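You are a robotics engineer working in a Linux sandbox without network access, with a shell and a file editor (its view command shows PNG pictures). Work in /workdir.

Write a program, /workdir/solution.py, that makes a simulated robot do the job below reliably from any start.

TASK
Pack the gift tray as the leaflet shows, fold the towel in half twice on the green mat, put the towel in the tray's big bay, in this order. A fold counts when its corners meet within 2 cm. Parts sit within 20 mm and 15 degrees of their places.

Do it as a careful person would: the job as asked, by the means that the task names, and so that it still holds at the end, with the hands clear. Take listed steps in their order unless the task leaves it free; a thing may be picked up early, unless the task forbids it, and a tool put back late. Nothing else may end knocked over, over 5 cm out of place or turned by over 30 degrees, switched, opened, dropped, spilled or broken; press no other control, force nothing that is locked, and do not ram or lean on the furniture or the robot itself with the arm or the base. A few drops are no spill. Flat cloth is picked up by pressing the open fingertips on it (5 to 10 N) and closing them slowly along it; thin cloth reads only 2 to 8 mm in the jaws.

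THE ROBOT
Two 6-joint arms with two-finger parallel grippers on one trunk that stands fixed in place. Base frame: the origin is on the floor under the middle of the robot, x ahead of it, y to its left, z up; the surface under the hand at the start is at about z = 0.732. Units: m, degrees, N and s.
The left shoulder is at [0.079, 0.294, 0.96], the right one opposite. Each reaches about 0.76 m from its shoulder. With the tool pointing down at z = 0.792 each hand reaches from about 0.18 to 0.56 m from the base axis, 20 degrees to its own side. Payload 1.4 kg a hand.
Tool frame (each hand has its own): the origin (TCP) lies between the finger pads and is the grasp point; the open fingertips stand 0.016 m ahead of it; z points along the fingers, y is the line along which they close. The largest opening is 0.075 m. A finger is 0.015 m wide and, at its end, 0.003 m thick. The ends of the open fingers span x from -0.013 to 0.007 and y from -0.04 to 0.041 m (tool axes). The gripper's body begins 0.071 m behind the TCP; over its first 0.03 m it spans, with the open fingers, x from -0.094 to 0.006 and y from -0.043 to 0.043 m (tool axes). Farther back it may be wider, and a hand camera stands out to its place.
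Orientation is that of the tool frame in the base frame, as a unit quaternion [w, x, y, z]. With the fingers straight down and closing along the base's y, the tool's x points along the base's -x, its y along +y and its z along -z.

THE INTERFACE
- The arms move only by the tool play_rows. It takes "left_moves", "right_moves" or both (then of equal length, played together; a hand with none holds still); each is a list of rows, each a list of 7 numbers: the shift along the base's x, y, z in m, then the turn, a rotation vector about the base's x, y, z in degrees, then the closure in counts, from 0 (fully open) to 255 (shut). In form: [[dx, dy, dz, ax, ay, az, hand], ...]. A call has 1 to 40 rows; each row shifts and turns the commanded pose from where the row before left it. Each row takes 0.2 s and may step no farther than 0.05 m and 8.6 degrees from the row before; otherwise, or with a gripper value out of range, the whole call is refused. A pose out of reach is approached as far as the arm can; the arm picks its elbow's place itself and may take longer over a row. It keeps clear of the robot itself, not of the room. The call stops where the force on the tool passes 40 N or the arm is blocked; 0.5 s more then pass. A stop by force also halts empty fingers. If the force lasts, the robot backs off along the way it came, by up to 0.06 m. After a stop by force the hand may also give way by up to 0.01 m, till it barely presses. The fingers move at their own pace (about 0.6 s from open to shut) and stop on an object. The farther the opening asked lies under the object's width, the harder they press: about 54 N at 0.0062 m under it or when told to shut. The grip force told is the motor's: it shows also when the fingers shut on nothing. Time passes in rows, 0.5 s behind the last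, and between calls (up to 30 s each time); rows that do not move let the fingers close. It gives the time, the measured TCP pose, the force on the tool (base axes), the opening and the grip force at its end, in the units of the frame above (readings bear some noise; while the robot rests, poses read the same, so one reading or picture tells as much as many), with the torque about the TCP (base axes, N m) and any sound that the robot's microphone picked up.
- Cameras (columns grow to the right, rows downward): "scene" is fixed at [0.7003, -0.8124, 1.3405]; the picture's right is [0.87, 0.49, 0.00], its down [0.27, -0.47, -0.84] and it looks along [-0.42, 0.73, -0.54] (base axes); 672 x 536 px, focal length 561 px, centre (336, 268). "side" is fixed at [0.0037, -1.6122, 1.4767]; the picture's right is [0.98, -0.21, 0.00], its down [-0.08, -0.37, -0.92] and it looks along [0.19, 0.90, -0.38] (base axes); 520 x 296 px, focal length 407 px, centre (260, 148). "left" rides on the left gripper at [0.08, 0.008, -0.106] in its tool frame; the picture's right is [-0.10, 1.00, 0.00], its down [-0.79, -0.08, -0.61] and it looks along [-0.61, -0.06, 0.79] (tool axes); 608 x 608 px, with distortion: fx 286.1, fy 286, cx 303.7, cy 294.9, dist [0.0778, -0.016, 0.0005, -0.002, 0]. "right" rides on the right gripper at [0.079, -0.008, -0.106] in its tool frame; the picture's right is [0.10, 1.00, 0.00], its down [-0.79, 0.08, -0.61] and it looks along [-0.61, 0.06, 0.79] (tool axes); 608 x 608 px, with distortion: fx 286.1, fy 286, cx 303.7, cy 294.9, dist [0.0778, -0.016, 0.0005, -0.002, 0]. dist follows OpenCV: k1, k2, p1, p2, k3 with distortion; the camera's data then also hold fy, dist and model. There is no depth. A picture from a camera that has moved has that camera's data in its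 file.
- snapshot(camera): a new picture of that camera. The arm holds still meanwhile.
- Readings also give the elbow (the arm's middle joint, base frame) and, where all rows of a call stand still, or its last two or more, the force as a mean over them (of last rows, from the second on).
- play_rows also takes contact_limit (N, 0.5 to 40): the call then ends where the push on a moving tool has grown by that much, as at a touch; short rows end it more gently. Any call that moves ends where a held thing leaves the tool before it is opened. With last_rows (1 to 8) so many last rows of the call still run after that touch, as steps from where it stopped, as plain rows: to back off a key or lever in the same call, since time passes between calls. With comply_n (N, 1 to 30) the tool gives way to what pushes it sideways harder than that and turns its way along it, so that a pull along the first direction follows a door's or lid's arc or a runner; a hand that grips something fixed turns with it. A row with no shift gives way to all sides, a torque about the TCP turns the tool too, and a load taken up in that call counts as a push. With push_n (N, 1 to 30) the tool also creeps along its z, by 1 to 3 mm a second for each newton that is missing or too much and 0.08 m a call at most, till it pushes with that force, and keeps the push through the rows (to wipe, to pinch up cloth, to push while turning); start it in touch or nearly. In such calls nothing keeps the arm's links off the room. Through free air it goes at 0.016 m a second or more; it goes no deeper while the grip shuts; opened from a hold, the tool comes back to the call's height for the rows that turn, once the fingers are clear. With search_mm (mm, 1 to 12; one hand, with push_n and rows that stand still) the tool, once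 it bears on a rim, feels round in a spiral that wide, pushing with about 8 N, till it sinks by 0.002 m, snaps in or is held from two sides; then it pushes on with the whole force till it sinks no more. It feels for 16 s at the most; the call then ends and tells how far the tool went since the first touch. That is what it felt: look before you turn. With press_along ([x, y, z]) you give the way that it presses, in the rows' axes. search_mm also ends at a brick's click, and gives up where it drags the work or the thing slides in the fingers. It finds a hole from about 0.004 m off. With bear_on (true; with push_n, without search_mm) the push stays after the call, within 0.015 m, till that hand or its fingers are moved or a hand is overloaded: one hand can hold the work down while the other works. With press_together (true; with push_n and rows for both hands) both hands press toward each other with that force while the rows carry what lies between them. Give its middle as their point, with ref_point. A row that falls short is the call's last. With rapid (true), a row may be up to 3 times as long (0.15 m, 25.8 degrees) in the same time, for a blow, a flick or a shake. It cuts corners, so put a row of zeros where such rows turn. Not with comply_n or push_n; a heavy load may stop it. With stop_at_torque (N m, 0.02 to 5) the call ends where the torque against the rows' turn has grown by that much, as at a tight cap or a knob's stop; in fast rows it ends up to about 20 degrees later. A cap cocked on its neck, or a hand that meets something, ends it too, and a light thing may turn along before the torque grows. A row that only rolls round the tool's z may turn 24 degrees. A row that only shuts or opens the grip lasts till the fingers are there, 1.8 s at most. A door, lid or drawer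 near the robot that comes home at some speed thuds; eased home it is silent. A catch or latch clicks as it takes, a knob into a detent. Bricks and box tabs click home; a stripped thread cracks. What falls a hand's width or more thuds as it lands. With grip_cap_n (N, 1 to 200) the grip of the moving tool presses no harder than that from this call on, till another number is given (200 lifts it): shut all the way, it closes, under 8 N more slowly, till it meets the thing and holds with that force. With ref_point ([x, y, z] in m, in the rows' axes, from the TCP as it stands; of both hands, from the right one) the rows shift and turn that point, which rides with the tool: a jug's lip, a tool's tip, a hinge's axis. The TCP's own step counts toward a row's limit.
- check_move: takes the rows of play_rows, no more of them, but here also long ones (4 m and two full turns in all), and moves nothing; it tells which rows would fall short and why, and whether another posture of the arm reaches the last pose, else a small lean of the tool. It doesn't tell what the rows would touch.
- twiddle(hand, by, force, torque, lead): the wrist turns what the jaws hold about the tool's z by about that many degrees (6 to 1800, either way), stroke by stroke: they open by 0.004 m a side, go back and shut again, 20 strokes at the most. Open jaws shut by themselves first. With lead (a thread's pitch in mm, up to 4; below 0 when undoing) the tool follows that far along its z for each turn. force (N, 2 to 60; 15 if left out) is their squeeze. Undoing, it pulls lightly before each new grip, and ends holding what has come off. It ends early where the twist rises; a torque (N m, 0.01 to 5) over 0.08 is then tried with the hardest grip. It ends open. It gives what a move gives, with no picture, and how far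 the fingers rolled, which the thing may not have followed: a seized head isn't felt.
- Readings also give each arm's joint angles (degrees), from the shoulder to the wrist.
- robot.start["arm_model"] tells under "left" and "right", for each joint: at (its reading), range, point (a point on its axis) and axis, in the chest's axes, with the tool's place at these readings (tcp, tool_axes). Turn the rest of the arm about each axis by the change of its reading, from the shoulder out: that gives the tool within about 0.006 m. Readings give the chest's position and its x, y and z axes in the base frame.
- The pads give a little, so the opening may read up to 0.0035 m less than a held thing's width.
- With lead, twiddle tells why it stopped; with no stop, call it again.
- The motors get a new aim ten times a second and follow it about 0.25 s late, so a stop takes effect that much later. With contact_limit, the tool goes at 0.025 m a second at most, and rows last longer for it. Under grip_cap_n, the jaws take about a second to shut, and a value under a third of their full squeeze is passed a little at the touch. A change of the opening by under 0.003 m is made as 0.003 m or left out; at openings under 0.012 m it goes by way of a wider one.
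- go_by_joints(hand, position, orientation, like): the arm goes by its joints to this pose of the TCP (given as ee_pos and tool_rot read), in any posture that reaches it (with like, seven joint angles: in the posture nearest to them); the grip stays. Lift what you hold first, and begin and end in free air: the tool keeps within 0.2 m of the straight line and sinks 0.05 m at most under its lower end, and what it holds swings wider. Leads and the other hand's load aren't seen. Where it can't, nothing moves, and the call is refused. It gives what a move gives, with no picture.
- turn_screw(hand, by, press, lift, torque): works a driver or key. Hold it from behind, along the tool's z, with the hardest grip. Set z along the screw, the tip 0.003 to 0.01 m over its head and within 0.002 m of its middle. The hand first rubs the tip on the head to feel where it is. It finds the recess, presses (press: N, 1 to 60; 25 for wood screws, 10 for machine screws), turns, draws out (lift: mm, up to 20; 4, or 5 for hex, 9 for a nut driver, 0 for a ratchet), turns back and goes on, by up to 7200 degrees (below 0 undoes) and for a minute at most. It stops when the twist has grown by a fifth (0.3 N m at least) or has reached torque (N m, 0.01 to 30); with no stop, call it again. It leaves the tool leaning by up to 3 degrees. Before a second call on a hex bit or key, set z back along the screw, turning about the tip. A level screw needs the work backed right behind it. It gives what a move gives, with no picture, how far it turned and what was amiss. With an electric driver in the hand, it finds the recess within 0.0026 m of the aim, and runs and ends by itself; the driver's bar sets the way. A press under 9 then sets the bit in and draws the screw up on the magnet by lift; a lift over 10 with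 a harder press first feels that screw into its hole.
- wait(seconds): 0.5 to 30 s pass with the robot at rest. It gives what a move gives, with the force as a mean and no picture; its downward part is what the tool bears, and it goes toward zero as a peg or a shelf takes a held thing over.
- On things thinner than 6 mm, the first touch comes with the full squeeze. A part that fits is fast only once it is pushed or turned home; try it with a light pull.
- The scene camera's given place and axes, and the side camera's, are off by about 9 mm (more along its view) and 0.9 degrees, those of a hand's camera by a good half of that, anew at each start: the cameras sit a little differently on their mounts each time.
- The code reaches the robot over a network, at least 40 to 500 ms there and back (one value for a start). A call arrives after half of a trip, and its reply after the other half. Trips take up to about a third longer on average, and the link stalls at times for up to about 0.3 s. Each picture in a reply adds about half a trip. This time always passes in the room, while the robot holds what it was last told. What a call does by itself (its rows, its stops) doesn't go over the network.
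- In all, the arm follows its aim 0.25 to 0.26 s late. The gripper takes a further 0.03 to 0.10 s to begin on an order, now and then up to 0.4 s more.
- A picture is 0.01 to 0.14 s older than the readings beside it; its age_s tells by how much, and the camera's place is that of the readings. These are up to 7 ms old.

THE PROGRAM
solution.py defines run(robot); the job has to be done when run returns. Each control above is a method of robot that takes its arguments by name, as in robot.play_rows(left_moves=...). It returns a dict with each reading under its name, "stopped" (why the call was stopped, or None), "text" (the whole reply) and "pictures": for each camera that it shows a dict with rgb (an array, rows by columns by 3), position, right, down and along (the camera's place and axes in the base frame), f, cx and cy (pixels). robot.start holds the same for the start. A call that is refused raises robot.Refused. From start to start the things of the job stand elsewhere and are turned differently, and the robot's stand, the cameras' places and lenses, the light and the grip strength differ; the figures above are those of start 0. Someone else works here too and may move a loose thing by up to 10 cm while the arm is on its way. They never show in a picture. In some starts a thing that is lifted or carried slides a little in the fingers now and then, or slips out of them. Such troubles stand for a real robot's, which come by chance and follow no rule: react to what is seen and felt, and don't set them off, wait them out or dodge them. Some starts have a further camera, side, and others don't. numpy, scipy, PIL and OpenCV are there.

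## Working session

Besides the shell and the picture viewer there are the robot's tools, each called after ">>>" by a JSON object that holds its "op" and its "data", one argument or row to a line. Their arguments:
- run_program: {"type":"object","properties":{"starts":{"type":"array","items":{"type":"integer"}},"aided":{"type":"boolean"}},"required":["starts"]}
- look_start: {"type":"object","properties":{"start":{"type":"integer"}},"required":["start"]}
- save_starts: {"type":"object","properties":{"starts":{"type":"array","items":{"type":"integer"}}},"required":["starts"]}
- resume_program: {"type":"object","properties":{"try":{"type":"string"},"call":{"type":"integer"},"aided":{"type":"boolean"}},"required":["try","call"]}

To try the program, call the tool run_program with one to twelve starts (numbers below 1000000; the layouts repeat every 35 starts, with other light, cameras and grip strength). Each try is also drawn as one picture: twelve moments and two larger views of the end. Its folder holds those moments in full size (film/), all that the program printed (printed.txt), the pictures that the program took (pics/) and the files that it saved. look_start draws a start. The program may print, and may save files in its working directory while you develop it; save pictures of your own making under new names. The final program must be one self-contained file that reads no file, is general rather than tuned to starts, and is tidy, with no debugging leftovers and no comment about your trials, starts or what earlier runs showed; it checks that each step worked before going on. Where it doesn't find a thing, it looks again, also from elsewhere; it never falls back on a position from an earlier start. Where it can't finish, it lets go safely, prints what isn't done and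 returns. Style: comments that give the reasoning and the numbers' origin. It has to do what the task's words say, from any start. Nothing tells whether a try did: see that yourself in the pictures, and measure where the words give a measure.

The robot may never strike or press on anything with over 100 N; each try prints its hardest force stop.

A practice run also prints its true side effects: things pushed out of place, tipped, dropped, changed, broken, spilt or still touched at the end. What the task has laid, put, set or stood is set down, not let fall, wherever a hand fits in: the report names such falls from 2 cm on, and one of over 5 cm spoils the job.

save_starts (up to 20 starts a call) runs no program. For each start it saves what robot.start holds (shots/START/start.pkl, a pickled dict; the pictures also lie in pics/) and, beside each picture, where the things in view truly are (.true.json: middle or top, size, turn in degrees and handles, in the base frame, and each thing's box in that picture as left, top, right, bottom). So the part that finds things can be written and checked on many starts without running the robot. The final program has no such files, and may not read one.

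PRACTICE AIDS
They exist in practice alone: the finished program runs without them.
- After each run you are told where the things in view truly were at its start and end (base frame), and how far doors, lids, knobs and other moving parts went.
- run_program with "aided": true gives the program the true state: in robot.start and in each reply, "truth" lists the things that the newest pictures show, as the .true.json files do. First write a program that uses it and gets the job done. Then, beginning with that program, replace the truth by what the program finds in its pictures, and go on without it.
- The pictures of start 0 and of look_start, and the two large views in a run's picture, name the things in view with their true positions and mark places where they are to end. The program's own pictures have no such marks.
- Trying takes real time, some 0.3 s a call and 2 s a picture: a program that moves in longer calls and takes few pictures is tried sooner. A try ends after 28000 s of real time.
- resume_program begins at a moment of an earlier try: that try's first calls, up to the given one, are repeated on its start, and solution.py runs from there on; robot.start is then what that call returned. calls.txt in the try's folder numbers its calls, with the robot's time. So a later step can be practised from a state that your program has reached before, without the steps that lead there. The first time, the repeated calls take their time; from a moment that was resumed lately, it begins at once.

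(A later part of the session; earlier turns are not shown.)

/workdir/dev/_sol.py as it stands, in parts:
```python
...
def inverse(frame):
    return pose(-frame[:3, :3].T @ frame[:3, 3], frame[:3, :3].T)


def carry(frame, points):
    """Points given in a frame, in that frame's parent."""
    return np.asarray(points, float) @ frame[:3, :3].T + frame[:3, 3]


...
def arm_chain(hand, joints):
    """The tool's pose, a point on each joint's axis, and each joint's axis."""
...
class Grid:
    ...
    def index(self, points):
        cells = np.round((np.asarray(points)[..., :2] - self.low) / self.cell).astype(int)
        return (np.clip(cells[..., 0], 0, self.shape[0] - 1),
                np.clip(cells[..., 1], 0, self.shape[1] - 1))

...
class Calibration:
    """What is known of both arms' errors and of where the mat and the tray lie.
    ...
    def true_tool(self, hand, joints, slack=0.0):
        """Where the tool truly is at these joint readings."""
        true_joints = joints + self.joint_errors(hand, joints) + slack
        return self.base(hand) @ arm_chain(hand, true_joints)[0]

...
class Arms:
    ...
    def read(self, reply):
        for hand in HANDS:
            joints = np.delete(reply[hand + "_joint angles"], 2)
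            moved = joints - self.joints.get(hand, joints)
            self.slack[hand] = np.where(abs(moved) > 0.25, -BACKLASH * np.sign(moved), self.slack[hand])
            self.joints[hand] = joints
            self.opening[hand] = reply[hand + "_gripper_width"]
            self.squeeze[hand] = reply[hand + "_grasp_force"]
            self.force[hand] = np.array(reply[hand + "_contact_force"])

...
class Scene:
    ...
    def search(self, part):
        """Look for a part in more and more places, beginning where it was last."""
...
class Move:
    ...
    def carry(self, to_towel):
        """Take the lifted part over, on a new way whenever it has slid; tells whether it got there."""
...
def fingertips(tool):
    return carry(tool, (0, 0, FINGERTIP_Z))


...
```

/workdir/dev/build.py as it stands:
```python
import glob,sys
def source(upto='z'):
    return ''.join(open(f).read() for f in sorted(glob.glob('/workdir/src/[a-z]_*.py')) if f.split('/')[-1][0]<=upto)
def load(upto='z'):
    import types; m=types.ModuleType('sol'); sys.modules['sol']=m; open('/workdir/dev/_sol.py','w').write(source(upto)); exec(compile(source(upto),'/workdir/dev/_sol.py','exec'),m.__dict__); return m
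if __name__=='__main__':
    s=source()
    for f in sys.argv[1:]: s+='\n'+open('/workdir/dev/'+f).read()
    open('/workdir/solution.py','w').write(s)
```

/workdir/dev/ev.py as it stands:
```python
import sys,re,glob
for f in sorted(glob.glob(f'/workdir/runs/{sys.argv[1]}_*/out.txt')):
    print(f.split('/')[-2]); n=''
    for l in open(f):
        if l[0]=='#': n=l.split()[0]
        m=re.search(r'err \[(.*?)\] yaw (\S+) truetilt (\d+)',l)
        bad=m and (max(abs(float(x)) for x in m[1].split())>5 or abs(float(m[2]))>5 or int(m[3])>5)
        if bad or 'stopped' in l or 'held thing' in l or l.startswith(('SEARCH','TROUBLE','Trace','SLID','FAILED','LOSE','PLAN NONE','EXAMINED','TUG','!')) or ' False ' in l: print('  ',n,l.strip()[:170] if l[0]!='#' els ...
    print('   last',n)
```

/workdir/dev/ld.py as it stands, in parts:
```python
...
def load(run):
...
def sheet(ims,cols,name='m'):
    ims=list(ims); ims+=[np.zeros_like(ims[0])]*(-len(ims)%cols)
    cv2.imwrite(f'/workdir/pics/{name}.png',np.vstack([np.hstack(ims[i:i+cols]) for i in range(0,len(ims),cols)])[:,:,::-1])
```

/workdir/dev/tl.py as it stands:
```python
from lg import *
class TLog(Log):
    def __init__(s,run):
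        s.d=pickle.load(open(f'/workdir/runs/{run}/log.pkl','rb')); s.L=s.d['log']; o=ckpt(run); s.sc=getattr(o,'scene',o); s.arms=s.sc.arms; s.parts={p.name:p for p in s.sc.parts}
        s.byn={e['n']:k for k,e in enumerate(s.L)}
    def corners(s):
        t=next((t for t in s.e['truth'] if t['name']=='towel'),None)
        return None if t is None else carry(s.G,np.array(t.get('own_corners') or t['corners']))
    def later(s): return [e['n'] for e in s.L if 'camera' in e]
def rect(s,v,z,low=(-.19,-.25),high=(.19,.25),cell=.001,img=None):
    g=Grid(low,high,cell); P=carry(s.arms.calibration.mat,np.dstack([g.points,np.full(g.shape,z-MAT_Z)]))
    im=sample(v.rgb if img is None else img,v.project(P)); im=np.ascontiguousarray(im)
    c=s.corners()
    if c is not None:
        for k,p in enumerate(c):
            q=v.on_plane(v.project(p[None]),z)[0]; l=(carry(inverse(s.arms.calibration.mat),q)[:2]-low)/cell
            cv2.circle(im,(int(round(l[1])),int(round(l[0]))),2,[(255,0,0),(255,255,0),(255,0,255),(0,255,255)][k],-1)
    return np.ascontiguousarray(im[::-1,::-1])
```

>>> {"op": "run_program", "data": {
  "starts": [31,43,52,50,36,38,40,54],
  "aided": true
}}

```text
start 31: the program ran to its end; ended at 350 s after 156 calls; force stops 0; side effects: none; picture: runs/034_start31/film.png
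truly, at the start (base frame, m): blue left-foot slide middle [0.406, 0.374, 0.761], turned 72.0 degrees; blue right-foot slide middle [0.402, 0.245, 0.761], turned -96.0 degrees; soap bar middle [0.619, 0.229, 0.743], turned 155.0 degrees; nail brush middle [0.714, 0.404, 0.743], turned -24.0 degrees; bubble bath middle [0.535, 0.255, 0.766], turned -85.0 degrees; towel middle [0.445, -0.014, 0.735], its own corners [[0.32, -0.217, 0.735], [0.582, -0.201, 0.736], [0.564, 0.181, 0.735], [0.302, 0.165, 0.735]], 100% lying open; green mat top [0.445, -0.015, 0.732], turned -90.0 degrees; tray's big bay top [0.445, -0.35, 0.735], turned -90.0 degrees
truly, at the end (base frame, m): blue left-foot slide middle [0.406, 0.374, 0.761], turned 72.0 degrees; blue right-foot slide middle [0.402, 0.245, 0.761], turned -96.0 degrees; soap bar middle [0.619, 0.229, 0.743], turned 155.0 degrees; nail brush middle [0.714, 0.404, 0.743], turned -24.0 degrees; bubble bath middle [0.535, 0.255, 0.766], turned -85.0 degrees; towel middle [0.38, -0.018, 0.739], its own corners [[0.324, -0.214, 0.735], [0.326, -0.212, 0.745], [0.31, 0.163, 0.742], [0.314, 0.167, 0.735]], 50% lying open; green mat top [0.445, -0.015, 0.732], turned -90.0 degrees; tray's big bay top [0.445, -0.35, 0.735], turned -90.0 degrees; gift tray middle [0.445, -0.44, 0.748], turned -90.0 degrees; leaflet middle [0.746, -0.165, 0.863], turned -87.0 degrees

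start 43: the program ran to its end; ended at 298 s after 152 calls; force stops 0; side effects: none; picture: runs/034_start43/film.png
truly, at the start (base frame, m): blue left-foot slide middle [0.284, 0.321, 0.761], turned 87.0 degrees; blue right-foot slide middle [0.272, 0.201, 0.761], turned -81.0 degrees; soap bar middle [0.454, 0.225, 0.743], turned -102.0 degrees; nail brush middle [0.459, 0.33, 0.743], turned 126.0 degrees; bubble bath middle [0.559, 0.279, 0.766], turned -118.0 degrees; towel middle [0.345, -0.064, 0.735], its own corners [[0.22, -0.267, 0.735], [0.482, -0.25, 0.736], [0.464, 0.131, 0.735], [0.202, 0.115, 0.735]], 100% lying open; green mat top [0.345, -0.065, 0.732], turned -90.0 degrees; tray's big bay top [0.345, -0.4, 0.735], turned -90.0 degrees; leaflet middle [0.652, -0.179, 0.863], turned -94.0 degrees
truly, at the end (base frame, m): blue left-foot slide middle [0.284, 0.321, 0.761], turned 87.0 degrees; blue right-foot slide middle [0.301, 0.209, 0.761], turned -78.0 degrees; soap bar middle [0.454, 0.225, 0.743], turned -102.0 degrees; nail brush middle [0.459, 0.33, 0.743], turned 126.0 degrees; bubble bath middle [0.559, 0.279, 0.766], turned -118.0 degrees; towel middle [0.278, -0.073, 0.739], its own corners [[0.221, -0.265, 0.735], [0.226, -0.273, 0.742], [0.198, 0.102, 0.74], [0.214, 0.116, 0.735]], 53% lying open; green mat top [0.345, -0.065, 0.732], turned -90.0 degrees; tray's big bay top [0.345, -0.4, 0.735], turned -90.0 degrees; gift tray middle [0.345, -0.49, 0.748], turned -90.0 degrees; leaflet middle [0.652, -0.179, 0.863], turned -94.0 degrees

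start 52: the program ran to its end; ended at 295 s after 155 calls; force stops 0; side effects: none; picture: runs/034_start52/film.png
truly, at the start (base frame, m): blue left-foot slide middle [0.311, 0.377, 0.761], turned 94.0 degrees; blue right-foot slide middle [0.312, 0.257, 0.761], turned -103.0 degrees; soap bar middle [0.677, 0.281, 0.743], turned 113.0 degrees; nail brush middle [0.533, 0.341, 0.743], turned 100.0 degrees; bubble bath middle [0.458, 0.278, 0.766], turned -155.0 degrees; towel middle [0.395, -0.014, 0.735], its own corners [[0.27, -0.217, 0.735], [0.532, -0.2, 0.736], [0.514, 0.181, 0.735], [0.252, 0.165, 0.735]], 100% lying open; green mat top [0.395, -0.015, 0.732], turned -90.0 degrees; tray's big bay top [0.395, -0.35, 0.735], turned -90.0 degrees; gift tray middle [0.395, -0.44, 0.748], turned -90.0 degrees; leaflet middle [0.717, -0.256, 0.863], turned -85.0 degrees
truly, at the end (base frame, m): blue left-foot slide middle [0.311, 0.377, 0.761], turned 94.0 degrees; blue right-foot slide middle [0.312, 0.257, 0.761], turned -103.0 degrees; soap bar middle [0.677, 0.281, 0.743], turned 113.0 degrees; nail brush middle [0.533, 0.341, 0.743], turned 100.0 degrees; bubble bath middle [0.458, 0.278, 0.766], turned -155.0 degrees; towel middle [0.327, -0.021, 0.739], its own corners [[0.276, -0.214, 0.735], [0.281, -0.217, 0.741], [0.247, 0.149, 0.744], [0.244, 0.157, 0.735]], 50% lying open; green mat top [0.395, -0.015, 0.732], turned -90.0 degrees; tray's big bay top [0.395, -0.35, 0.735], turned -90.0 degrees; gift tray middle [0.395, -0.44, 0.748], turned -90.0 degrees

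start 50: the program ran to its end; ended at 343 s after 155 calls; force stops 0; side effects: none; picture: runs/034_start50/film.png
truly, at the start (base frame, m): blue left-foot slide middle [0.364, 0.379, 0.761], turned 74.0 degrees; blue right-foot slide middle [0.385, 0.25, 0.761], turned -92.0 degrees; soap bar middle [0.551, 0.414, 0.743], turned 110.0 degrees; nail brush middle [0.642, 0.278, 0.743], turned 24.0 degrees; bubble bath middle [0.663, 0.185, 0.766], turned 13.0 degrees; towel middle [0.445, -0.014, 0.735], its own corners [[0.32, -0.217, 0.735], [0.582, -0.201, 0.736], [0.564, 0.181, 0.735], [0.302, 0.165, 0.735]], 100% lying open; green mat top [0.445, -0.015, 0.732], turned -90.0 degrees; tray's big bay top [0.445, -0.35, 0.735], turned -90.0 degrees; gift tray middle [0.445, -0.44, 0.748], turned -90.0 degrees
truly, at the end (base frame, m): blue left-foot slide middle [0.364, 0.379, 0.761], turned 74.0 degrees; blue right-foot slide middle [0.385, 0.25, 0.761], turned -92.0 degrees; soap bar middle [0.551, 0.414, 0.743], turned 110.0 degrees; nail brush middle [0.642, 0.278, 0.743], turned 24.0 degrees; bubble bath middle [0.663, 0.185, 0.766], turned 13.0 degrees; towel middle [0.378, -0.025, 0.739], its own corners [[0.303, -0.213, 0.735], [0.306, -0.217, 0.744], [0.324, 0.153, 0.742], [0.327, 0.164, 0.735]], 51% lying open; green mat top [0.445, -0.015, 0.732], turned -90.0 degrees; tray's big bay top [0.445, -0.35, 0.735], turned -90.0 degrees; gift tray middle [0.445, -0.44, 0.748], turned -90.0 degrees

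start 36: the program ran to its end; ended at 356 s after 155 calls; force stops 0; side effects: none; picture: runs/034_start36/film.png
truly, at the start (base frame, m): blue left-foot slide middle [0.313, 0.315, 0.761], turned -104.0 degrees; blue right-foot slide middle [0.316, 0.193, 0.761], turned -96.0 degrees; soap bar middle [0.708, 0.071, 0.743], turned -62.0 degrees; nail brush middle [0.464, 0.221, 0.743], turned 149.0 degrees; bubble bath middle [0.557, 0.224, 0.766], turned -27.0 degrees; towel middle [0.395, -0.064, 0.735], its own corners [[0.27, -0.267, 0.735], [0.532, -0.251, 0.736], [0.514, 0.131, 0.735], [0.252, 0.115, 0.735]], 100% lying open; green mat top [0.395, -0.065, 0.732], turned -90.0 degrees; tray's big bay top [0.395, -0.4, 0.735], turned -90.0 degrees; gift tray middle [0.395, -0.49, 0.748], turned -90.0 degrees
truly, at the end (base frame, m): blue left-foot slide middle [0.313, 0.315, 0.761], turned -104.0 degrees; blue right-foot slide middle [0.316, 0.193, 0.761], turned -96.0 degrees; soap bar middle [0.708, 0.071, 0.743], turned -62.0 degrees; nail brush middle [0.464, 0.221, 0.743], turned 149.0 degrees; bubble bath middle [0.557, 0.224, 0.766], turned -27.0 degrees; towel middle [0.327, -0.081, 0.739], its own corners [[0.268, -0.275, 0.735], [0.276, -0.282, 0.742], [0.258, 0.097, 0.741], [0.26, 0.108, 0.735]], 51% lying open; green mat top [0.395, -0.065, 0.732], turned -90.0 degrees; tray's big bay top [0.395, -0.4, 0.735], turned -90.0 degrees; gift tray middle [0.395, -0.49, 0.748], turned -90.0 degrees; leaflet middle [0.718, -0.291, 0.863], turned -101.0 degrees

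start 38: the program ran to its end; ended at 322 s after 146 calls; force stops 0; side effects: none; picture: runs/034_start38/film.png
truly, at the start (base frame, m): blue left-foot slide middle [0.287, 0.516, 0.761], turned 84.0 degrees; blue right-foot slide middle [0.262, 0.394, 0.761], turned -97.0 degrees; soap bar middle [0.451, 0.461, 0.743], turned -72.0 degrees; nail brush middle [0.482, 0.544, 0.743], turned 82.0 degrees; bubble bath middle [0.586, 0.332, 0.766], turned 44.0 degrees; towel middle [0.345, 0.136, 0.735], its own corners [[0.22, -0.067, 0.735], [0.482, -0.051, 0.736], [0.464, 0.331, 0.735], [0.202, 0.315, 0.735]], 100% lying open; green mat top [0.345, 0.135, 0.732], turned -90.0 degrees; tray's big bay top [0.345, -0.2, 0.735], turned -90.0 degrees; gift tray middle [0.345, -0.29, 0.748], turned -90.0 degrees; leaflet middle [0.669, 0.038, 0.863], turned -99.0 degrees
truly, at the end (base frame, m): blue left-foot slide middle [0.287, 0.516, 0.761], turned 84.0 degrees; blue right-foot slide middle [0.262, 0.394, 0.761], turned -97.0 degrees; soap bar middle [0.451, 0.461, 0.743], turned -72.0 degrees; nail brush middle [0.482, 0.544, 0.743], turned 82.0 degrees; bubble bath middle [0.586, 0.332, 0.766], turned 44.0 degrees; towel middle [0.283, 0.127, 0.739], its own corners [[0.243, -0.068, 0.735], [0.252, -0.073, 0.74], [0.2, 0.298, 0.741], [0.207, 0.308, 0.735]], 51% lying open; green mat top [0.345, 0.135, 0.732], turned -90.0 degrees; tray's big bay top [0.345, -0.2, 0.735], turned -90.0 degrees; gift tray middle [0.345, -0.29, 0.748], turned -90.0 degrees

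start 40: the program ran to its end; ended at 385 s after 156 calls; force stops 0; side effects: none; picture: runs/034_start40/film.png
truly, at the start (base frame, m): blue left-foot slide middle [0.434, 0.485, 0.761], turned 65.0 degrees; blue right-foot slide middle [0.355, 0.348, 0.761], turned -92.0 degrees; soap bar middle [0.64, 0.414, 0.743], turned 170.0 degrees; nail brush middle [0.671, 0.498, 0.743], turned 59.0 degrees; bubble bath middle [0.566, 0.337, 0.766], turned -60.0 degrees; towel middle [0.445, 0.086, 0.735], its own corners [[0.32, -0.117, 0.735], [0.582, -0.101, 0.736], [0.564, 0.281, 0.735], [0.302, 0.265, 0.735]], 100% lying open; green mat top [0.445, 0.085, 0.732], turned -90.0 degrees; tray's big bay top [0.445, -0.25, 0.735], turned -90.0 degrees; gift tray middle [0.445, -0.34, 0.748], turned -90.0 degrees
truly, at the end (base frame, m): blue left-foot slide middle [0.434, 0.485, 0.761], turned 65.0 degrees; blue right-foot slide middle [0.355, 0.348, 0.761], turned -92.0 degrees; soap bar middle [0.64, 0.414, 0.743], turned 170.0 degrees; nail brush middle [0.671, 0.498, 0.743], turned 59.0 degrees; bubble bath middle [0.566, 0.337, 0.766], turned -60.0 degrees; towel middle [0.376, 0.076, 0.739], its own corners [[0.309, -0.112, 0.735], [0.316, -0.117, 0.742], [0.306, 0.251, 0.743], [0.304, 0.262, 0.735]], 51% lying open; green mat top [0.445, 0.085, 0.732], turned -90.0 degrees; tray's big bay top [0.445, -0.25, 0.735], turned -90.0 degrees; gift tray middle [0.445, -0.34, 0.748], turned -90.0 degrees

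start 54: the program ran to its end; ended at 326 s after 161 calls; force stops 0; side effects: none; picture: runs/034_start54/film.png
truly, at the start (base frame, m): blue left-foot slide middle [0.429, 0.401, 0.761], turned 87.0 degrees; blue right-foot slide middle [0.43, 0.294, 0.761], turned -91.0 degrees; soap bar middle [0.607, 0.363, 0.743], turned -97.0 degrees; nail brush middle [0.734, 0.46, 0.743], turned 3.0 degrees; bubble bath middle [0.485, 0.495, 0.766], turned 53.0 degrees; towel middle [0.495, 0.036, 0.735], its own corners [[0.37, -0.167, 0.735], [0.632, -0.151, 0.736], [0.614, 0.231, 0.735], [0.352, 0.215, 0.735]], 100% lying open; green mat top [0.495, 0.035, 0.732], turned -90.0 degrees; tray's big bay top [0.495, -0.3, 0.735], turned -90.0 degrees
truly, at the end (base frame, m): blue left-foot slide middle [0.429, 0.401, 0.761], turned 87.0 degrees; blue right-foot slide middle [0.43, 0.294, 0.761], turned -91.0 degrees; soap bar middle [0.607, 0.363, 0.743], turned -97.0 degrees; nail brush middle [0.734, 0.46, 0.743], turned 3.0 degrees; bubble bath middle [0.485, 0.495, 0.766], turned 53.0 degrees; towel middle [0.426, 0.029, 0.739], its own corners [[0.36, -0.16, 0.735], [0.369, -0.166, 0.745], [0.353, 0.205, 0.742], [0.353, 0.214, 0.735]], 51% lying open; green mat top [0.495, 0.035, 0.732], turned -90.0 degrees; tray's big bay top [0.495, -0.3, 0.735], turned -90.0 degrees; gift tray middle [0.495, -0.39, 0.748], turned -90.0 degrees
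```

```bash
cd /workdir; grep -h "^FOUND\|^SEARCH" runs/033_*/out.txt | cut -c1-100; grep -h "^STROKE" runs/033_*/out.txt | sort -k3,5 | cut -c8-
```

```text
grep: runs/033_*/out.txt: No such file or directory
grep: runs/033_*/out.txt: No such file or directory
```

```bash
cd /workdir; python3 dev/ev.py 034; grep -h "^STROKE" runs/034_*/out.txt | sort -k3,5 | cut -c8-; for d in runs/034_*; do grep "^TOWEL m2" $d/out.txt | cut -c1-130; done
```

```text
034_start31
   last #156
034_start36
   last #155
034_start38
   #130 01 1.7 stopped in row 3 (right hand): the held thing left the tool; the commanded pose is now the measured one
   last #146
034_start40
   #38 EXAMINED brush True [0.674 0.49  0.742]
   #38 SEARCHED brush (675,490,730|57 t0) err [ 0  0 -1] yaw -2 truetilt 0 3s
   last #156
034_start43
   #53 011 0.9 stopped in row 5 (left hand): the held thing left the tool; the commanded pose is now the measured one
   #135 7 10.7 stopped in row 4 (right hand): the held thing left the tool; the commanded pose is now the measured one
   last #152
034_start50
   #55 11 0.1 stopped in row 5 (right hand): the held thing left the tool; the commanded pose is now the measured one
   last #155
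034_start52
   last #155
034_start54
   last #161
left pinch 0.024 4 (0.05, 0.03) ask [-12.   0.] hd-90 t8 z5 10 F-1 w 0.0 tip [-13.   1.] top [-1 -1] low [ 0 -1] others [0 0] [0 0] z 10.0
left pinch 0.024 4 (0.05, 0.03) ask [-12.   0.] hd-90 t8 z5 14 F-0 w 0.0 tip [-12.   3.] top [1 0] low [ 0 -1] others [0 0] [0 0] z 12.0
left pinch 0.024 4 (0.05, 0.03) ask [12.  0.] hd-90 t8 z5 18 F0 w 0.0 tip [9. 1.] top [0 1] low [-1  1] others [0 0] [0 0] z 9.0
right pinch 0.024 4 (0.025, 0.03) ask [  0. -12.] hd90 t8 z6 14 F-1 w 0.0 tip [ -0. -10.] top [-1  0] low [-1  0] others [0 0] [0 0] z 13.0
right pinch 0.024 4 (0.025, 0.03) ask [12.  0.] hd90 t8 z7 18 F0 w 0.004 tip [15.  1.] top [6 0] low [-2 -2] others [-2 -1] [0 0] z 9.0
right pinch 0.024 4 (0.05, 0.03) ask [  0. -12.] hd90 t8 z6 14 F-1 w 0.0026 tip [  2. -10.] top [ 5 -8] low [ 2 -7] others [ 2 -1] [2 0] z 9.0
right pinch 0.024 4 (0.05, 0.03) ask [ 0. 12.] hd90 t8 z6 16 F1 w 0.007 tip [ 1. 13.] top [1 1] low [-1  0] others [-1 -2] [ 0 -1] z 10.0
left pos 0.0 4 (0.025, 0.03) ask [-12.   0.] hd-90 t8 z7 7 F-1 w 0.0 tip [-11.  -1.] top [-9 -2] low [-9 -2] others [0 0] [0 0] z 13.0
left pos 0.0 4 (0.025, 0.03) ask [12.  0.] hd-90 t8 z8 8 F1 w 0.0 tip [12.  0.] top [ 8 -1] low [ 5 -1] others [0 0] [0 0] z 10.0
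left pos 0.0 4 (0.05, 0.03) ask [-12.   0.] hd-90 t8 z7 7 F1 w 0.0 tip [-8. -2.] top [-8 -3] low [-7 -2] others [0 0] [0 0] z 9.0
left pos 0.0 4 (0.05, 0.03) ask [12.  0.] hd-90 t8 z7 7 F1 w 0.0 tip [11.  0.] top [9 0] low [ 7 -1] others [0 0] [0 0] z 10.0
right pos 0.0 4 (0.025, 0.03) ask [-12.   0.] hd90 t8 z8 7 F0 w 0.0 tip [-10.  -2.] top [-7  2] low [-8  0] others [1 0] [0 0] z 13.0
right pos 0.0 4 (0.025, 0.03) ask [12.  0.] hd90 t8 z8 8 F1 w 0.0 tip [11.  2.] top [10  1] low [10  1] others [0 0] [0 0] z 13.0
right pos 0.0 4 (0.05, 0.03) ask [-12.   0.] hd90 t8 z7 7 F0 w 0.0 tip [-12.  -0.] top [-10   4] low [-11   4] others [0 0] [0 0] z 10.0
right pos 0.0 4 (0.05, 0.03) ask [-12.   0.] hd90 t8 z7 7 F1 w 0.0 tip [-10.  -1.] top [-9  3] low [-9  4] others [0 0] [0 0] z 13.0
right pos 0.0 4 (0.05, 0.03) ask [-12.   0.] hd90 t8 z8 7 F0 w 0.0 tip [-13.  -1.] top [-11   3] low [-13   3] others [0 0] [0 0] z 11.0
left pos 0.03 4 (0.025, 0.03) ask [ 0. 12.] hd-90 t8 z8 7 F1 w 0.0303 tip [2. 9.] top [3 8] low [2 6] others [-2  2] [-3  2] z 10.0
left pos 0.03 4 (0.025, 0.03) ask [-12.   0.] hd-90 t8 z7 7 F-0 w 0.0298 tip [-10.  -2.] top [-8 -1] low [-8 -2] others [0 0] [0 0] z 12.0
left pos 0.03 4 (0.025, 0.03) ask [-12.   0.] hd-90 t8 z8 7 F-2 w 0.0297 tip [-10.  -2.] top [-9 -2] low [-8 -2] others [0 0] [0 0] z 9.0
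left pos 0.03 4 (0.025, 0.03) ask [-12.   0.] hd-90 t8 z9 6 F1 w 0.0303 tip [-11.  -2.] top [-11  -1] low [-8 -1] others [0 0] [0 0] z 11.0
left pos 0.03 4 (0.025, 0.03) ask [12.  0.] hd0 t4 z11 10 F0 w 0.0301 tip [10. -1.] top [0 0] low [0 1] others [0 0] [0 0] z 8.0
left pos 0.03 4 (0.025, 0.03) ask [12.  0.] hd45 t4 z14 13 F0 w 0.0302 tip [11.  0.] top [0 0] low [0 0] others [0 0] [0 0] z 9.0
left pos 0.03 4 (0.05, 0.03) ask [-12.   0.] hd-90 t8 z8 7 F0 w 0.0304 tip [-10.  -1.] top [-9 -1] low [-9 -1] others [0 0] [0 0] z 10.0
right pos 0.03 4 (0.025, 0.03) ask [-12.   0.] hd90 t8 z7 7 F-1 w 0.0299 tip [-11.  -1.] top [-10   1] low [-12   0] others [1 0] [1 0] z 10.0
right pos 0.03 4 (0.025, 0.03) ask [-12.   0.] hd90 t8 z7 7 F2 w 0.03 tip [-7.  2.] top [-7  2] low [-7  1] others [0 0] [0 0] z 12.0
right pos 0.03 4 (0.05, 0.03) ask [-12.   0.] hd90 t8 z7 7 F1 w 0.0304 tip [-10.   0.] top [-7  4] low [-7  4] others [0 0] [0 0] z 11.0
left pos 0.03 7 (0.025, 0.03) ask [12.  0.] hd45 t4 z13 12 F1 w 0.0302 tip [10.  1.] top [0 0] low [0 0] others [0 0] [0 0] z 9.0
left pos 0.03 7 (0.05, 0.03) ask [-12.   0.] hd-90 t8 z6 6 F2 w 0.0302 tip [-5. -1.] top [-7 -3] low [-7 -3] others [0 0] [0 0] z 10.0
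left pos 0.03 7 (0.05, 0.03) ask [-12.   0.] hd-90 t8 z6 6 F2 w 0.0302 tip [-7. -1.] top [-11  -1] low [-9 -1] others [-1  1] [0 1] z 10.0
left pos 0.03 7 (0.05, 0.03) ask [12.  0.] hd-90 t8 z6 5 F3 w 0.0304 tip [8. 1.] top [6 1] low [7 1] others [0 0] [0 0] z 10.0
right pos 0.03 7 (0.025, 0.03) ask [-12.   0.] hd90 t8 z5 6 F5 w 0.0301 tip [-3.  1.] top [-8 -1] low [-7 -1] others [0 0] [0 0] z 10.0
right pos 0.03 7 (0.025, 0.03) ask [-12.   0.] hd90 t8 z6 6 F3 w 0.0303 tip [-2.  0.] top [-4  0] low [-4  0] others [0 0] [0 0] z 13.0
left press 0.0 2 (0.025, 0.03) ask [ 0. 12.] hd0 t4 z9 9 F1 w 0.0 tip [ 0. -0.] top [0 0] low [0 0] others [0 0] [0 0] z 9.0
left press 0.0 2 (0.025, 0.03) ask [12.  0.] hd-90 t8 z7 5 F4 w 0.0 tip [8. 1.] top [6 1] low [6 0] others [-1  1] [0 0] z 9.0
right press 0.0 2 (0.025, 0.03) ask [ 0. 12.] hd90 t8 z7 4 F5 w 0.0 tip [-1.  9.] top [0 5] low [0 4] others [0 0] [0 0] z 10.0
right press 0.0 2 (0.025, 0.03) ask [-12.   0.] hd90 t8 z6 4 F8 w 0.0 tip [-2.  2.] top [-3  0] low [-4 -1] others [0 0] [0 0] z 13.0
right press 0.0 2 (0.025, 0.03) ask [12.  0.] hd90 t8 z6 6 F4 w 0.0 tip [ 9. -1.] top [4 1] low [4 1] others [0 0] [0 0] z 11.0
right press 0.0 2 (0.05, 0.03) ask [ 0. 12.] hd90 t8 z7 5 F5 w 0.0 tip [-1.  6.] top [0 1] low [-1  0] others [0 0] [0 0] z 8.0
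right press 0.0 2 (0.05, 0.03) ask [12.  0.] hd90 t8 z7 5 F5 w 0.0 tip [ 9. -0.] top [ 9 -1] low [ 6 -1] others [0 0] [0 0] z 11.0
left press 0.0 4 (0.025, 0.03) ask [  0. -12.] hd-90 t8 z4 3 F7 w 0.0 tip [-0. -5.] top [-4 -4] low [-2 -6] others [0 0] [0 0] z 9.0
left press 0.0 4 (0.025, 0.03) ask [  0. -12.] hd-90 t8 z5 4 F9 w 0.0 tip [-1. -4.] top [-1 -5] low [ 0 -4] others [0 0] [0 0] z 12.0
left press 0.0 4 (0.025, 0.03) ask [ 0. 12.] hd-90 t8 z4 3 F9 w 0.0 tip [1. 2.] top [2 8] low [2 4] others [0 0] [0 0] z 10.0
left press 0.0 4 (0.025, 0.03) ask [-12.   0.] hd-90 t8 z5 3 F10 w 0.0 tip [-2. -1.] top [-2 -1] low [-2 -1] others [0 0] [0 0] z 11.0
left press 0.0 4 (0.05, 0.03) ask [-12.   0.] hd-90 t8 z4 2 F9 w 0.0 tip [-1. -2.] top [-13  -3] low [-6 -2] others [0 0] [0 0] z 10.0
left press 0.0 4 (0.05, 0.03) ask [12.  0.] hd-90 t8 z4 3 F7 w 0.0 tip [4. 2.] top [4 1] low [4 0] others [0 0] [0 0] z 10.0
left press 0.0 4 (0.05, 0.03) ask [12.  0.] hd-90 t8 z5 4 F6 w 0.0 tip [5. 1.] top [10  3] low [9 2] others [0 0] [0 0] z 9.0
right press 0.0 4 (0.025, 0.03) ask [ 0. 12.] hd90 t8 z6 4 F6 w 0.0 tip [-0.  4.] top [0 4] low [0 2] others [0 0] [0 0] z 13.0
right press 0.0 4 (0.025, 0.03) ask [-12.   0.] hd90 t8 z5 3 F12 w 0.0 tip [-2.  1.] top [-4  1] low [-4  1] others [0 0] [0 0] z 12.0
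right press 0.0 4 (0.025, 0.03) ask [-12.   0.] hd90 t8 z5 4 F8 w 0.0 tip [-1.  1.] top [-5  2] low [-7  1] others [0 0] [0 0] z 12.0
right press 0.0 4 (0.025, 0.03) ask [-12.   0.] hd90 t8 z5 4 F9 w 0.0 tip [-3.  1.] top [-6  1] low [-7  0] others [0 0] [0 0] z 11.0
right press 0.0 4 (0.05, 0.03) ask [12.  0.] hd90 t8 z5 4 F7 w 0.0 tip [ 1. -1.] top [ 9 -2] low [ 6 -2] others [0 0] [0 0] z 11.0
right press 0.0 4 (0.05, 0.03) ask [12.  0.] hd90 t8 z5 4 F8 w 0.0 tip [ 4. -1.] top [ 9 -3] low [ 6 -4] others [0 0] [0 0] z 9.0
left press 0.03 2 (0.025, 0.03) ask [-12.   0.] hd-90 t8 z6 4 F9 w 0.0297 tip [-1. -2.] top [-3 -1] low [-2  0] others [0 0] [0 0] z 10.0
left press 0.03 2 (0.025, 0.03) ask [12.  0.] hd-90 t8 z6 6 F7 w 0.0301 tip [5. 2.] top [7 0] low [7 0] others [0 1] [-1  0] z 10.0
left press 0.03 2 (0.025, 0.03) ask [12.  0.] hd0 t4 z11 11 F1 w 0.0299 tip [0. 0.] top [-2  0] low [0 0] others [0 0] [0 0] z 8.0
left press 0.03 2 (0.05, 0.03) ask [ 0. 12.] hd-90 t8 z7 4 F8 w 0.0294 tip [-1.  2.] top [0 7] low [1 3] others [-2  3] [-2  1] z 9.0
right press 0.03 2 (0.025, 0.03) ask [  0. -12.] hd90 t8 z7 6 F5 w 0.0304 tip [ 3. -8.] top [ 2 -7] low [ 2 -6] others [-2 -4] [-2 -5] z 10.0
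right press 0.03 2 (0.025, 0.03) ask [ 0. 12.] hd90 t8 z8 5 F5 w 0.0299 tip [-1.  7.] top [-1  6] low [-1  5] others [0 0] [0 0] z 9.0
right press 0.03 2 (0.025, 0.03) ask [-12.   0.] hd90 t8 z7 5 F9 w 0.0304 tip [-2.  1.] top [-4  1] low [-3  1] others [0 0] [0 0] z 12.0
right press 0.03 2 (0.025, 0.03) ask [12.  0.] hd90 t8 z7 6 F4 w 0.0301 tip [ 5. -1.] top [ 6 -2] low [ 6 -2] others [0 0] [0 0] z 9.0
right press 0.03 2 (0.05, 0.03) ask [-12.   0.] hd90 t8 z6 5 F7 w 0.0298 tip [-2.  0.] top [-2  0] low [-3  0] others [0 0] [0 0] z 13.0
left press 0.03 4 (0.025, 0.03) ask [-12.   0.] hd-90 t8 z5 3 F10 w 0.0303 tip [-2. -1.] top [-3  0] low [0 0] others [0 0] [0 0] z 10.0
right press 0.03 4 (0.025, 0.03) ask [ 0. 12.] hd90 t8 z6 5 F6 w 0.0301 tip [-1.  3.] top [1 3] low [0 2] others [0 0] [0 0] z 10.0
right press 0.03 4 (0.025, 0.03) ask [-12.   0.] hd90 t8 z6 4 F8 w 0.0299 tip [-2. -0.] top [-4  0] low [-4  0] others [0 0] [0 0] z 10.0
TOWEL m2 [[-119, -201, 3], [-119, -200, 13], [-133, 171, 10], [-132, 178, 3]] c1-c0 [0, 1] c2-c3 [-1, -7] c2-c0 [-14, 372] c3-c0 [
TOWEL m2 [[-118, -202, 3], [-114, -210, 10], [-137, 168, 10], [-136, 180, 3]] c1-c0 [4, -8] c2-c3 [-1, -12] c2-c0 [-19, 370] c3-c0
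TOWEL m2 [[-109, -201, 3], [-112, -209, 12], [-139, 167, 9], [-135, 178, 3]] c1-c0 [-3, -8] c2-c3 [-4, -11] c2-c0 [-30, 368] c3-c0
TOWEL m2 [[-117, -203, 3], [-113, -211, 10], [-132, 169, 11], [-135, 179, 3]] c1-c0 [4, -8] c2-c3 [3, -10] c2-c0 [-15, 372] c3-c0 
TOWEL m2 [[-107, -201, 3], [-108, -212, 11], [-144, 162, 8], [-132, 178, 3]] c1-c0 [-1, -11] c2-c3 [-12, -16] c2-c0 [-37, 363] c3-
TOWEL m2 [[-121, -202, 3], [-119, -208, 12], [-126, 170, 9], [-128, 181, 3]] c1-c0 [2, -6] c2-c3 [2, -11] c2-c0 [-5, 372] c3-c0 [-
TOWEL m2 [[-120, -201, 3], [-119, -206, 11], [-131, 172, 13], [-134, 181, 3]] c1-c0 [1, -5] c2-c3 [3, -9] c2-c0 [-11, 373] c3-c0 [
TOWEL m2 [[-115, -202, 3], [-107, -211, 13], [-126, 167, 10], [-128, 180, 3]] c1-c0 [8, -9] c2-c3 [2, -13] c2-c0 [-11, 369] c3-c0 
```

```bash
cd /workdir/dev; cat t_f2.py; cat > t_n2.py <<'E'
from ld import *
import sys,glob,re
rows=[]
for f in sorted(sum((glob.glob(f'/workdir/runs/{r}_*/log.pkl') for r in sys.argv[1:]),[])):
    txt=open(f.replace('log.pkl','out.txt')).read(); m=re.search(r'TOWEL m2 .* c1-c0 (\[.*?\]) c2-c3 (\[.*?\])',txt)
    if not m: continue
    L=pickle.load(open(f,'rb'))['log']; k=[i for i,e in enumerate(L) if e.get('towel',(0,))[0]==2][0]
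    for h,g in (('right',1),('left',2)):
        e=[e for e in L[:k] if e['cam']==h and e.get('opening',1)<.01][-1]
        rows.append((h,eval(m[g]),e['opening'],f[14:25],e['pic']['rgb'],e['read'][h+'_grasp_force']))
pickle.dump(rows,open('/workdir/data/inhand.pkl','wb'))
E
python3 t_n2.py 030 031 032 034; cat > t_n3.py <<'E'
from ld import *
import sys
rows=sorted([r for r in pickle.load(open('/workdir/data/inhand.pkl','rb')) if r[0]==sys.argv[1]],key=lambda r:r[1][0]); ims=[]
for h,e,w,n,im,F in rows:
    im=cv2.resize(im[170:400,190:420],(260,260),interpolation=cv2.INTER_CUBIC).copy(); cv2.putText(im,'%s %.1f %d %s'%(e,w*1e3,F,n[1:3]+n[9:]),(2,14),0,.5,(255,0,255),1); ims.append(im)
sheet(ims,6)
E
python3 t_n3.py left
```

```text
import tl,lg
from tl import *
import re,glob,sys
_c=lg.ckpt
tl.ckpt=lambda run,n=None:_c(run if glob.glob(f'/workdir/runs/{run}/ck_*') else '031_start14')
def tips(L,line):
    o={}
    for m in re.finditer(r' ([lr]) \[(\S+), (\S+), (\S+)\] \[(.*?)\] F',line):
        h={'l':'left','r':'right'}[m[1]]; j=np.array(m[5].split(),float); c=L.arms.calibration
        o[h]=carry(inverse(c.mat),np.array([m[2],m[3],m[4]],float)+fingertips(c.true_tool(h,j))-arm_chain(h,j)[0][:3,3])*1e3
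    return o
rows=[]
for run in sorted(x.split('/')[-1] for x in glob.glob('/workdir/runs/03[01]_*')):
    try: txt=open(f'/workdir/runs/{run}/out.txt').read(); i=txt.index('\nPINCH 1')
    except Exception: continue
    L=TLog(run); L.arms.gains=L.d['gains']; seg=txt[i:]; ns=[int(x) for x in re.findall(r'#(\d+) snap',seg)][:2]
    fin=np.array(eval(re.search(r'TOWEL m2 (\[\[.*?\]\])',seg)[1])); ini=np.array(eval(re.findall(r'TOWEL m1 (\[\[.*?\]\])',txt[:i])[-1]))
    before=[l for l in txt[:i].split('\n') if l[:1]=='#']; k=max(k for k,l in enumerate(before) if ") 5 {'push_n" in l)
    after=[l for l in seg.split('\n') if l[:1]=='#']; r=next(k for k,l in enumerate(after) if re.search(r'w 0.04',l))
    for n,b,t,h in zip(ns,(0,3),(1,2),('right','left')):
        v=L.view(n); c=L.corners(); P=tips(L,before[k])[h]; C=tips(L,before[-3])[h]; A=tips(L,after[r-1])[h]; B=tips(L,after[r])[h]
        held=(c[t]-fingertips(v.tool))*1e3; slide=fin[b]-ini[b]
        row=[P[0]-ini[t][0],C[0]-P[0],slide[0],held[2],held[0],A[0]-fin[b][0],A[2],B[0]-A[0],fin[t][0]-A[0],fin[t][0]-fin[b][0]]; rows.append(row+[h=='left'])
        print(run,h[0],'pinch %.0f closeshift %.0f slide %.0f heldz %.0f heldx %.0f land %.0f z %.0f open %.0f FLAP %.0f res %.0f'%tuple(row))
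R=np.array(rows,float); 
for m in (R[:,-1]==0,R[:,-1]==1): print(R[m].mean(0).round(1),R[m].std(0).round(1),np.corrcoef(R[m,:-1].T)[8].round(2),sep='\n')
```

View /workdir/pics/m.png

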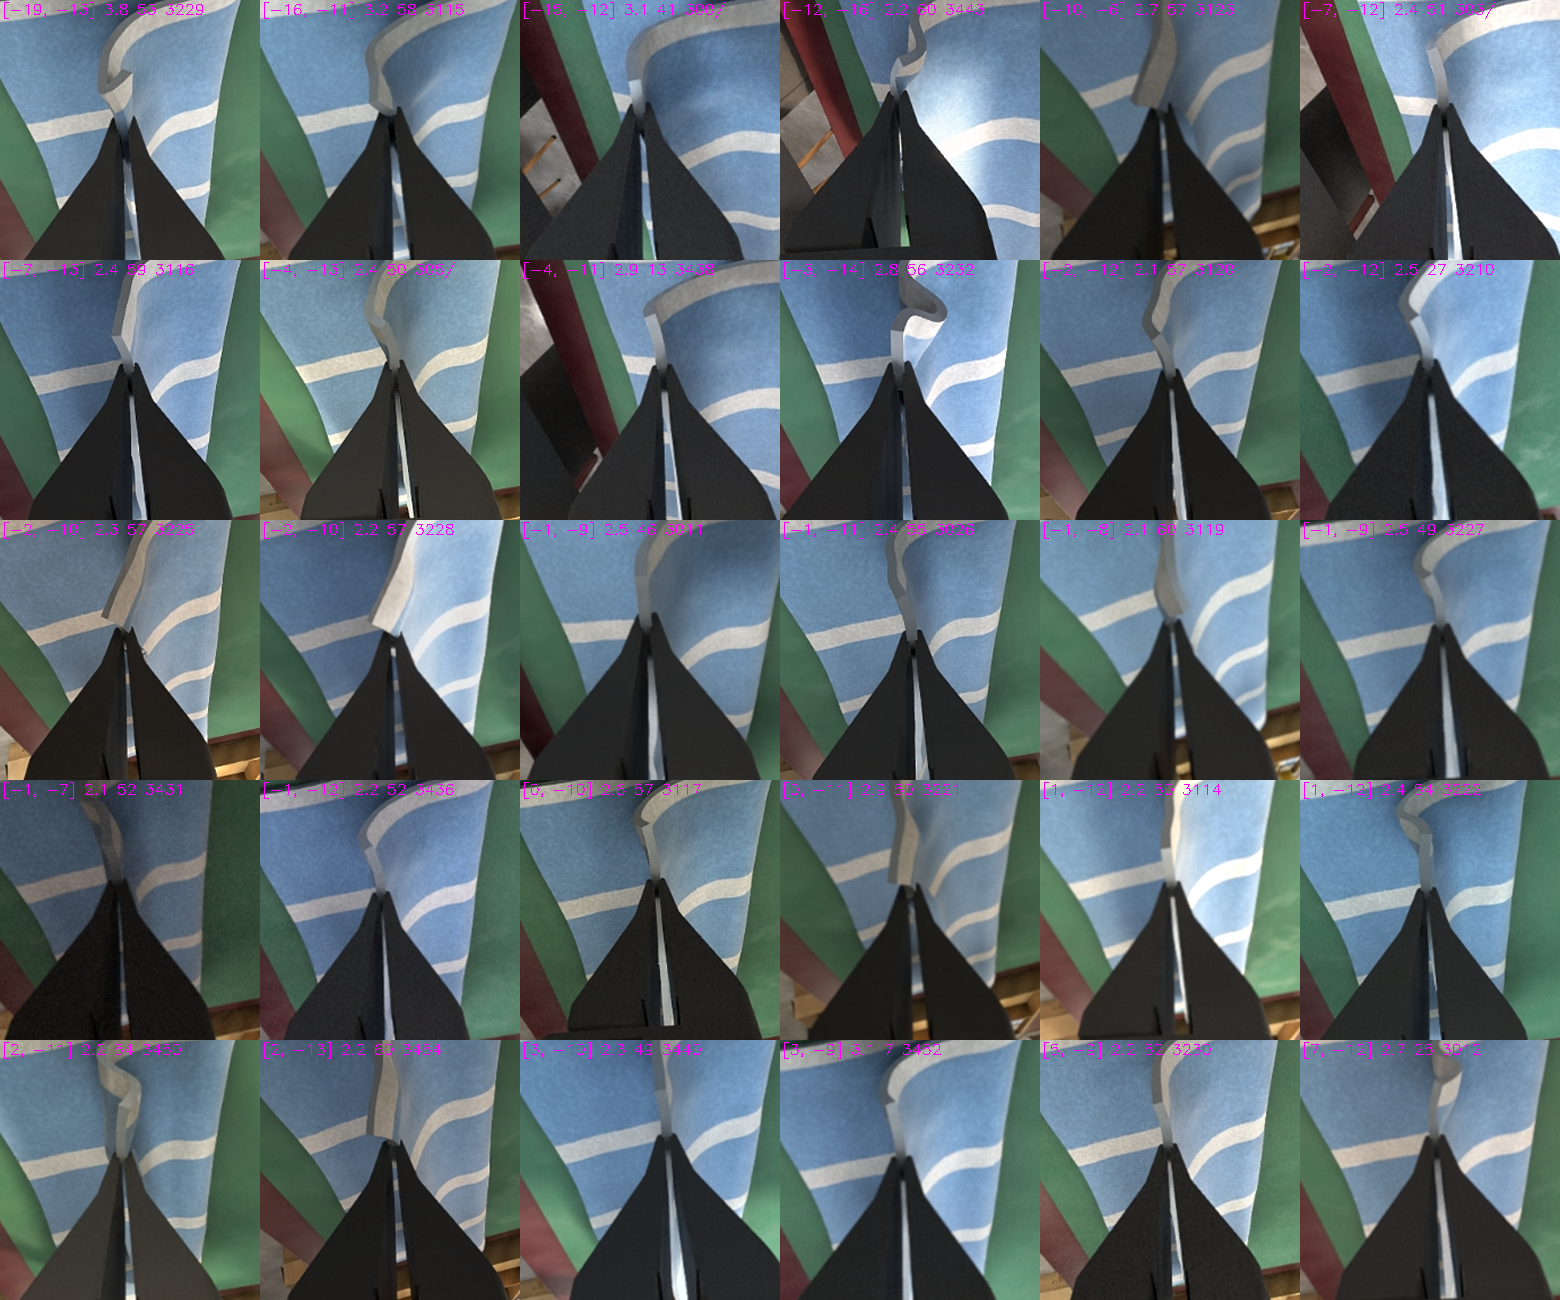

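```bash
cd /workdir/dev; cat tl.py; cat > t_f3.py <<'E'
from ld import *
import re,glob,sys
def tips(c,line):
    o={}
    for m in re.finditer(r' ([lr]) \[(\S+), (\S+), (\S+)\] \[(.*?)\] F (\[.*?\]) w (\S+) (\S+)',line):
        h={'l':'left','r':'right'}[m[1]]; j=np.array(m[5].split(),float)
        o[h]=np.r_[carry(inverse(c.mat),np.array([m[2],m[3],m[4]],float)+fingertips(c.true_tool(h,j))-arm_chain(h,j)[0][:3,3])*1e3,float(m[7])*1e3,float(m[8]),eval(m[6])]
    return o
rows=[]
for f in sorted(sum((glob.glob(f'/workdir/runs/{r}_*/log.pkl') for r in sys.argv[1:]),[])):
    try: txt=open(f.replace('log.pkl','out.txt')).read(); i=txt.rindex('\nPINCH 1'); seg=txt[i:]; fin=np.array(eval(re.search(r'TOWEL m2 (\[\[.*?\]\])',seg)[1]))
    except Exception: continue
    c=Calibration(); c.state=pickle.load(open(f,'rb'))['state']
    ini=np.array(eval(re.findall(r'TOWEL m1 (\[\[.*?\]\])',txt[:i])[-1]))
    before=[l for l in txt[:i].split('\n') if l[:1]=='#']; k=max(k for k,l in enumerate(before) if ") 5 {'push_n" in l)
    after=[l for l in seg.split('\n') if l[:1]=='#']; r=next(k for k,l in enumerate(after) if re.search(r'w 0.04',l))
    for b,t,h in zip((0,3),(1,2),('right','left')):
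        P=tips(c,before[k])[h]; C=tips(c,before[-3])[h]; A=tips(c,after[r-1])[h]; B=tips(c,after[r])[h]
        e=np.interp(P[1],ini[[1,2],1],ini[[1,2],0]); z=eval(re.findall(r'pinch_pose %s .* z (\[.*?\])'%h,txt[:i])[-1].replace('[ ','[').replace('  ',' ').replace('  ',' ').replace('  ',' ').replace(' ]',']').replace(' ',','))
        rows.append(dict(run=f[14:25],left=h=='left',pinch=P[0]-e,inset=abs(P[1]-ini[t][1]),pz=P[2],cx=C[0]-P[0],cy=C[1]-P[1],cz=C[2],Fz=P[7],w=A[3],G=A[4],stop=len(before)-k-4,tilt=np.degrees(np.arccos(-z[2])),land=A[0]-fin[b][0],z=A[2],open=B[0]-A[0],slide=fin[b][0]-ini[b][0],flap=fin[t][0]-A[0],res=fin[t][0]-fin[b][0],resy=fin[t][1]-fin[b][1]))
pickle.dump(rows,open('/workdir/data/f1.pkl','wb'))
for r in sorted(rows,key=lambda r:(r['left'],r['flap'])): print(*[v if isinstance(v,str) else '%s %.1f'%(k,v) if k=='w' else '%s %.0f'%(k,v) for k,v in r.items()])
K=list(rows[0])[2:]
for l in (0,1):
    R=np.array([[r[k] for k in K] for r in rows if r['left']==l]); print(len(R),*['%s %.1f±%.1f r%.2f;'%(k,R[:,i].mean(),R[:,i].std(),np.corrcoef(R[:,i],R[:,K.index('flap')])[0,1]) for i,k in enumerate(K)])
E
python3 t_f3.py 026 027 030 031 032 034
```

```text
from lg import *
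class TLog(Log):
    def __init__(s,run):
        s.d=pickle.load(open(f'/workdir/runs/{run}/log.pkl','rb')); s.L=s.d['log']; o=ckpt(run); s.sc=getattr(o,'scene',o); s.arms=s.sc.arms; s.parts={p.name:p for p in s.sc.parts}
        s.byn={e['n']:k for k,e in enumerate(s.L)}
    def corners(s):
        t=next((t for t in s.e['truth'] if t['name']=='towel'),None)
        return None if t is None else carry(s.G,np.array(t.get('own_corners') or t['corners']))
    def later(s): return [e['n'] for e in s.L if 'camera' in e]
def rect(s,v,z,low=(-.19,-.25),high=(.19,.25),cell=.001,img=None):
    g=Grid(low,high,cell); P=carry(s.arms.calibration.mat,np.dstack([g.points,np.full(g.shape,z-MAT_Z)]))
    im=sample(v.rgb if img is None else img,v.project(P)); im=np.ascontiguousarray(im)
    c=s.corners()
    if c is not None:
        for k,p in enumerate(c):
            q=v.on_plane(v.project(p[None]),z)[0]; l=(carry(inverse(s.arms.calibration.mat),q)[:2]-low)/cell
            cv2.circle(im,(int(round(l[1])),int(round(l[0]))),2,[(255,0,0),(255,255,0),(255,0,255),(0,255,255)][k],-1)
    return np.ascontiguousarray(im[::-1,::-1])Traceback (most recent call last):
  File "/workdir/dev/t_f3.py", line 18, in <module>
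    P=tips(c,before[k])[h]; C=tips(c,before[-3])[h]; A=tips(c,after[r-1])[h]; B=tips(c,after[r])[h]
                                                       ~~~~~~~~~~~~~~~~~~^^^
KeyError: 'right'
```

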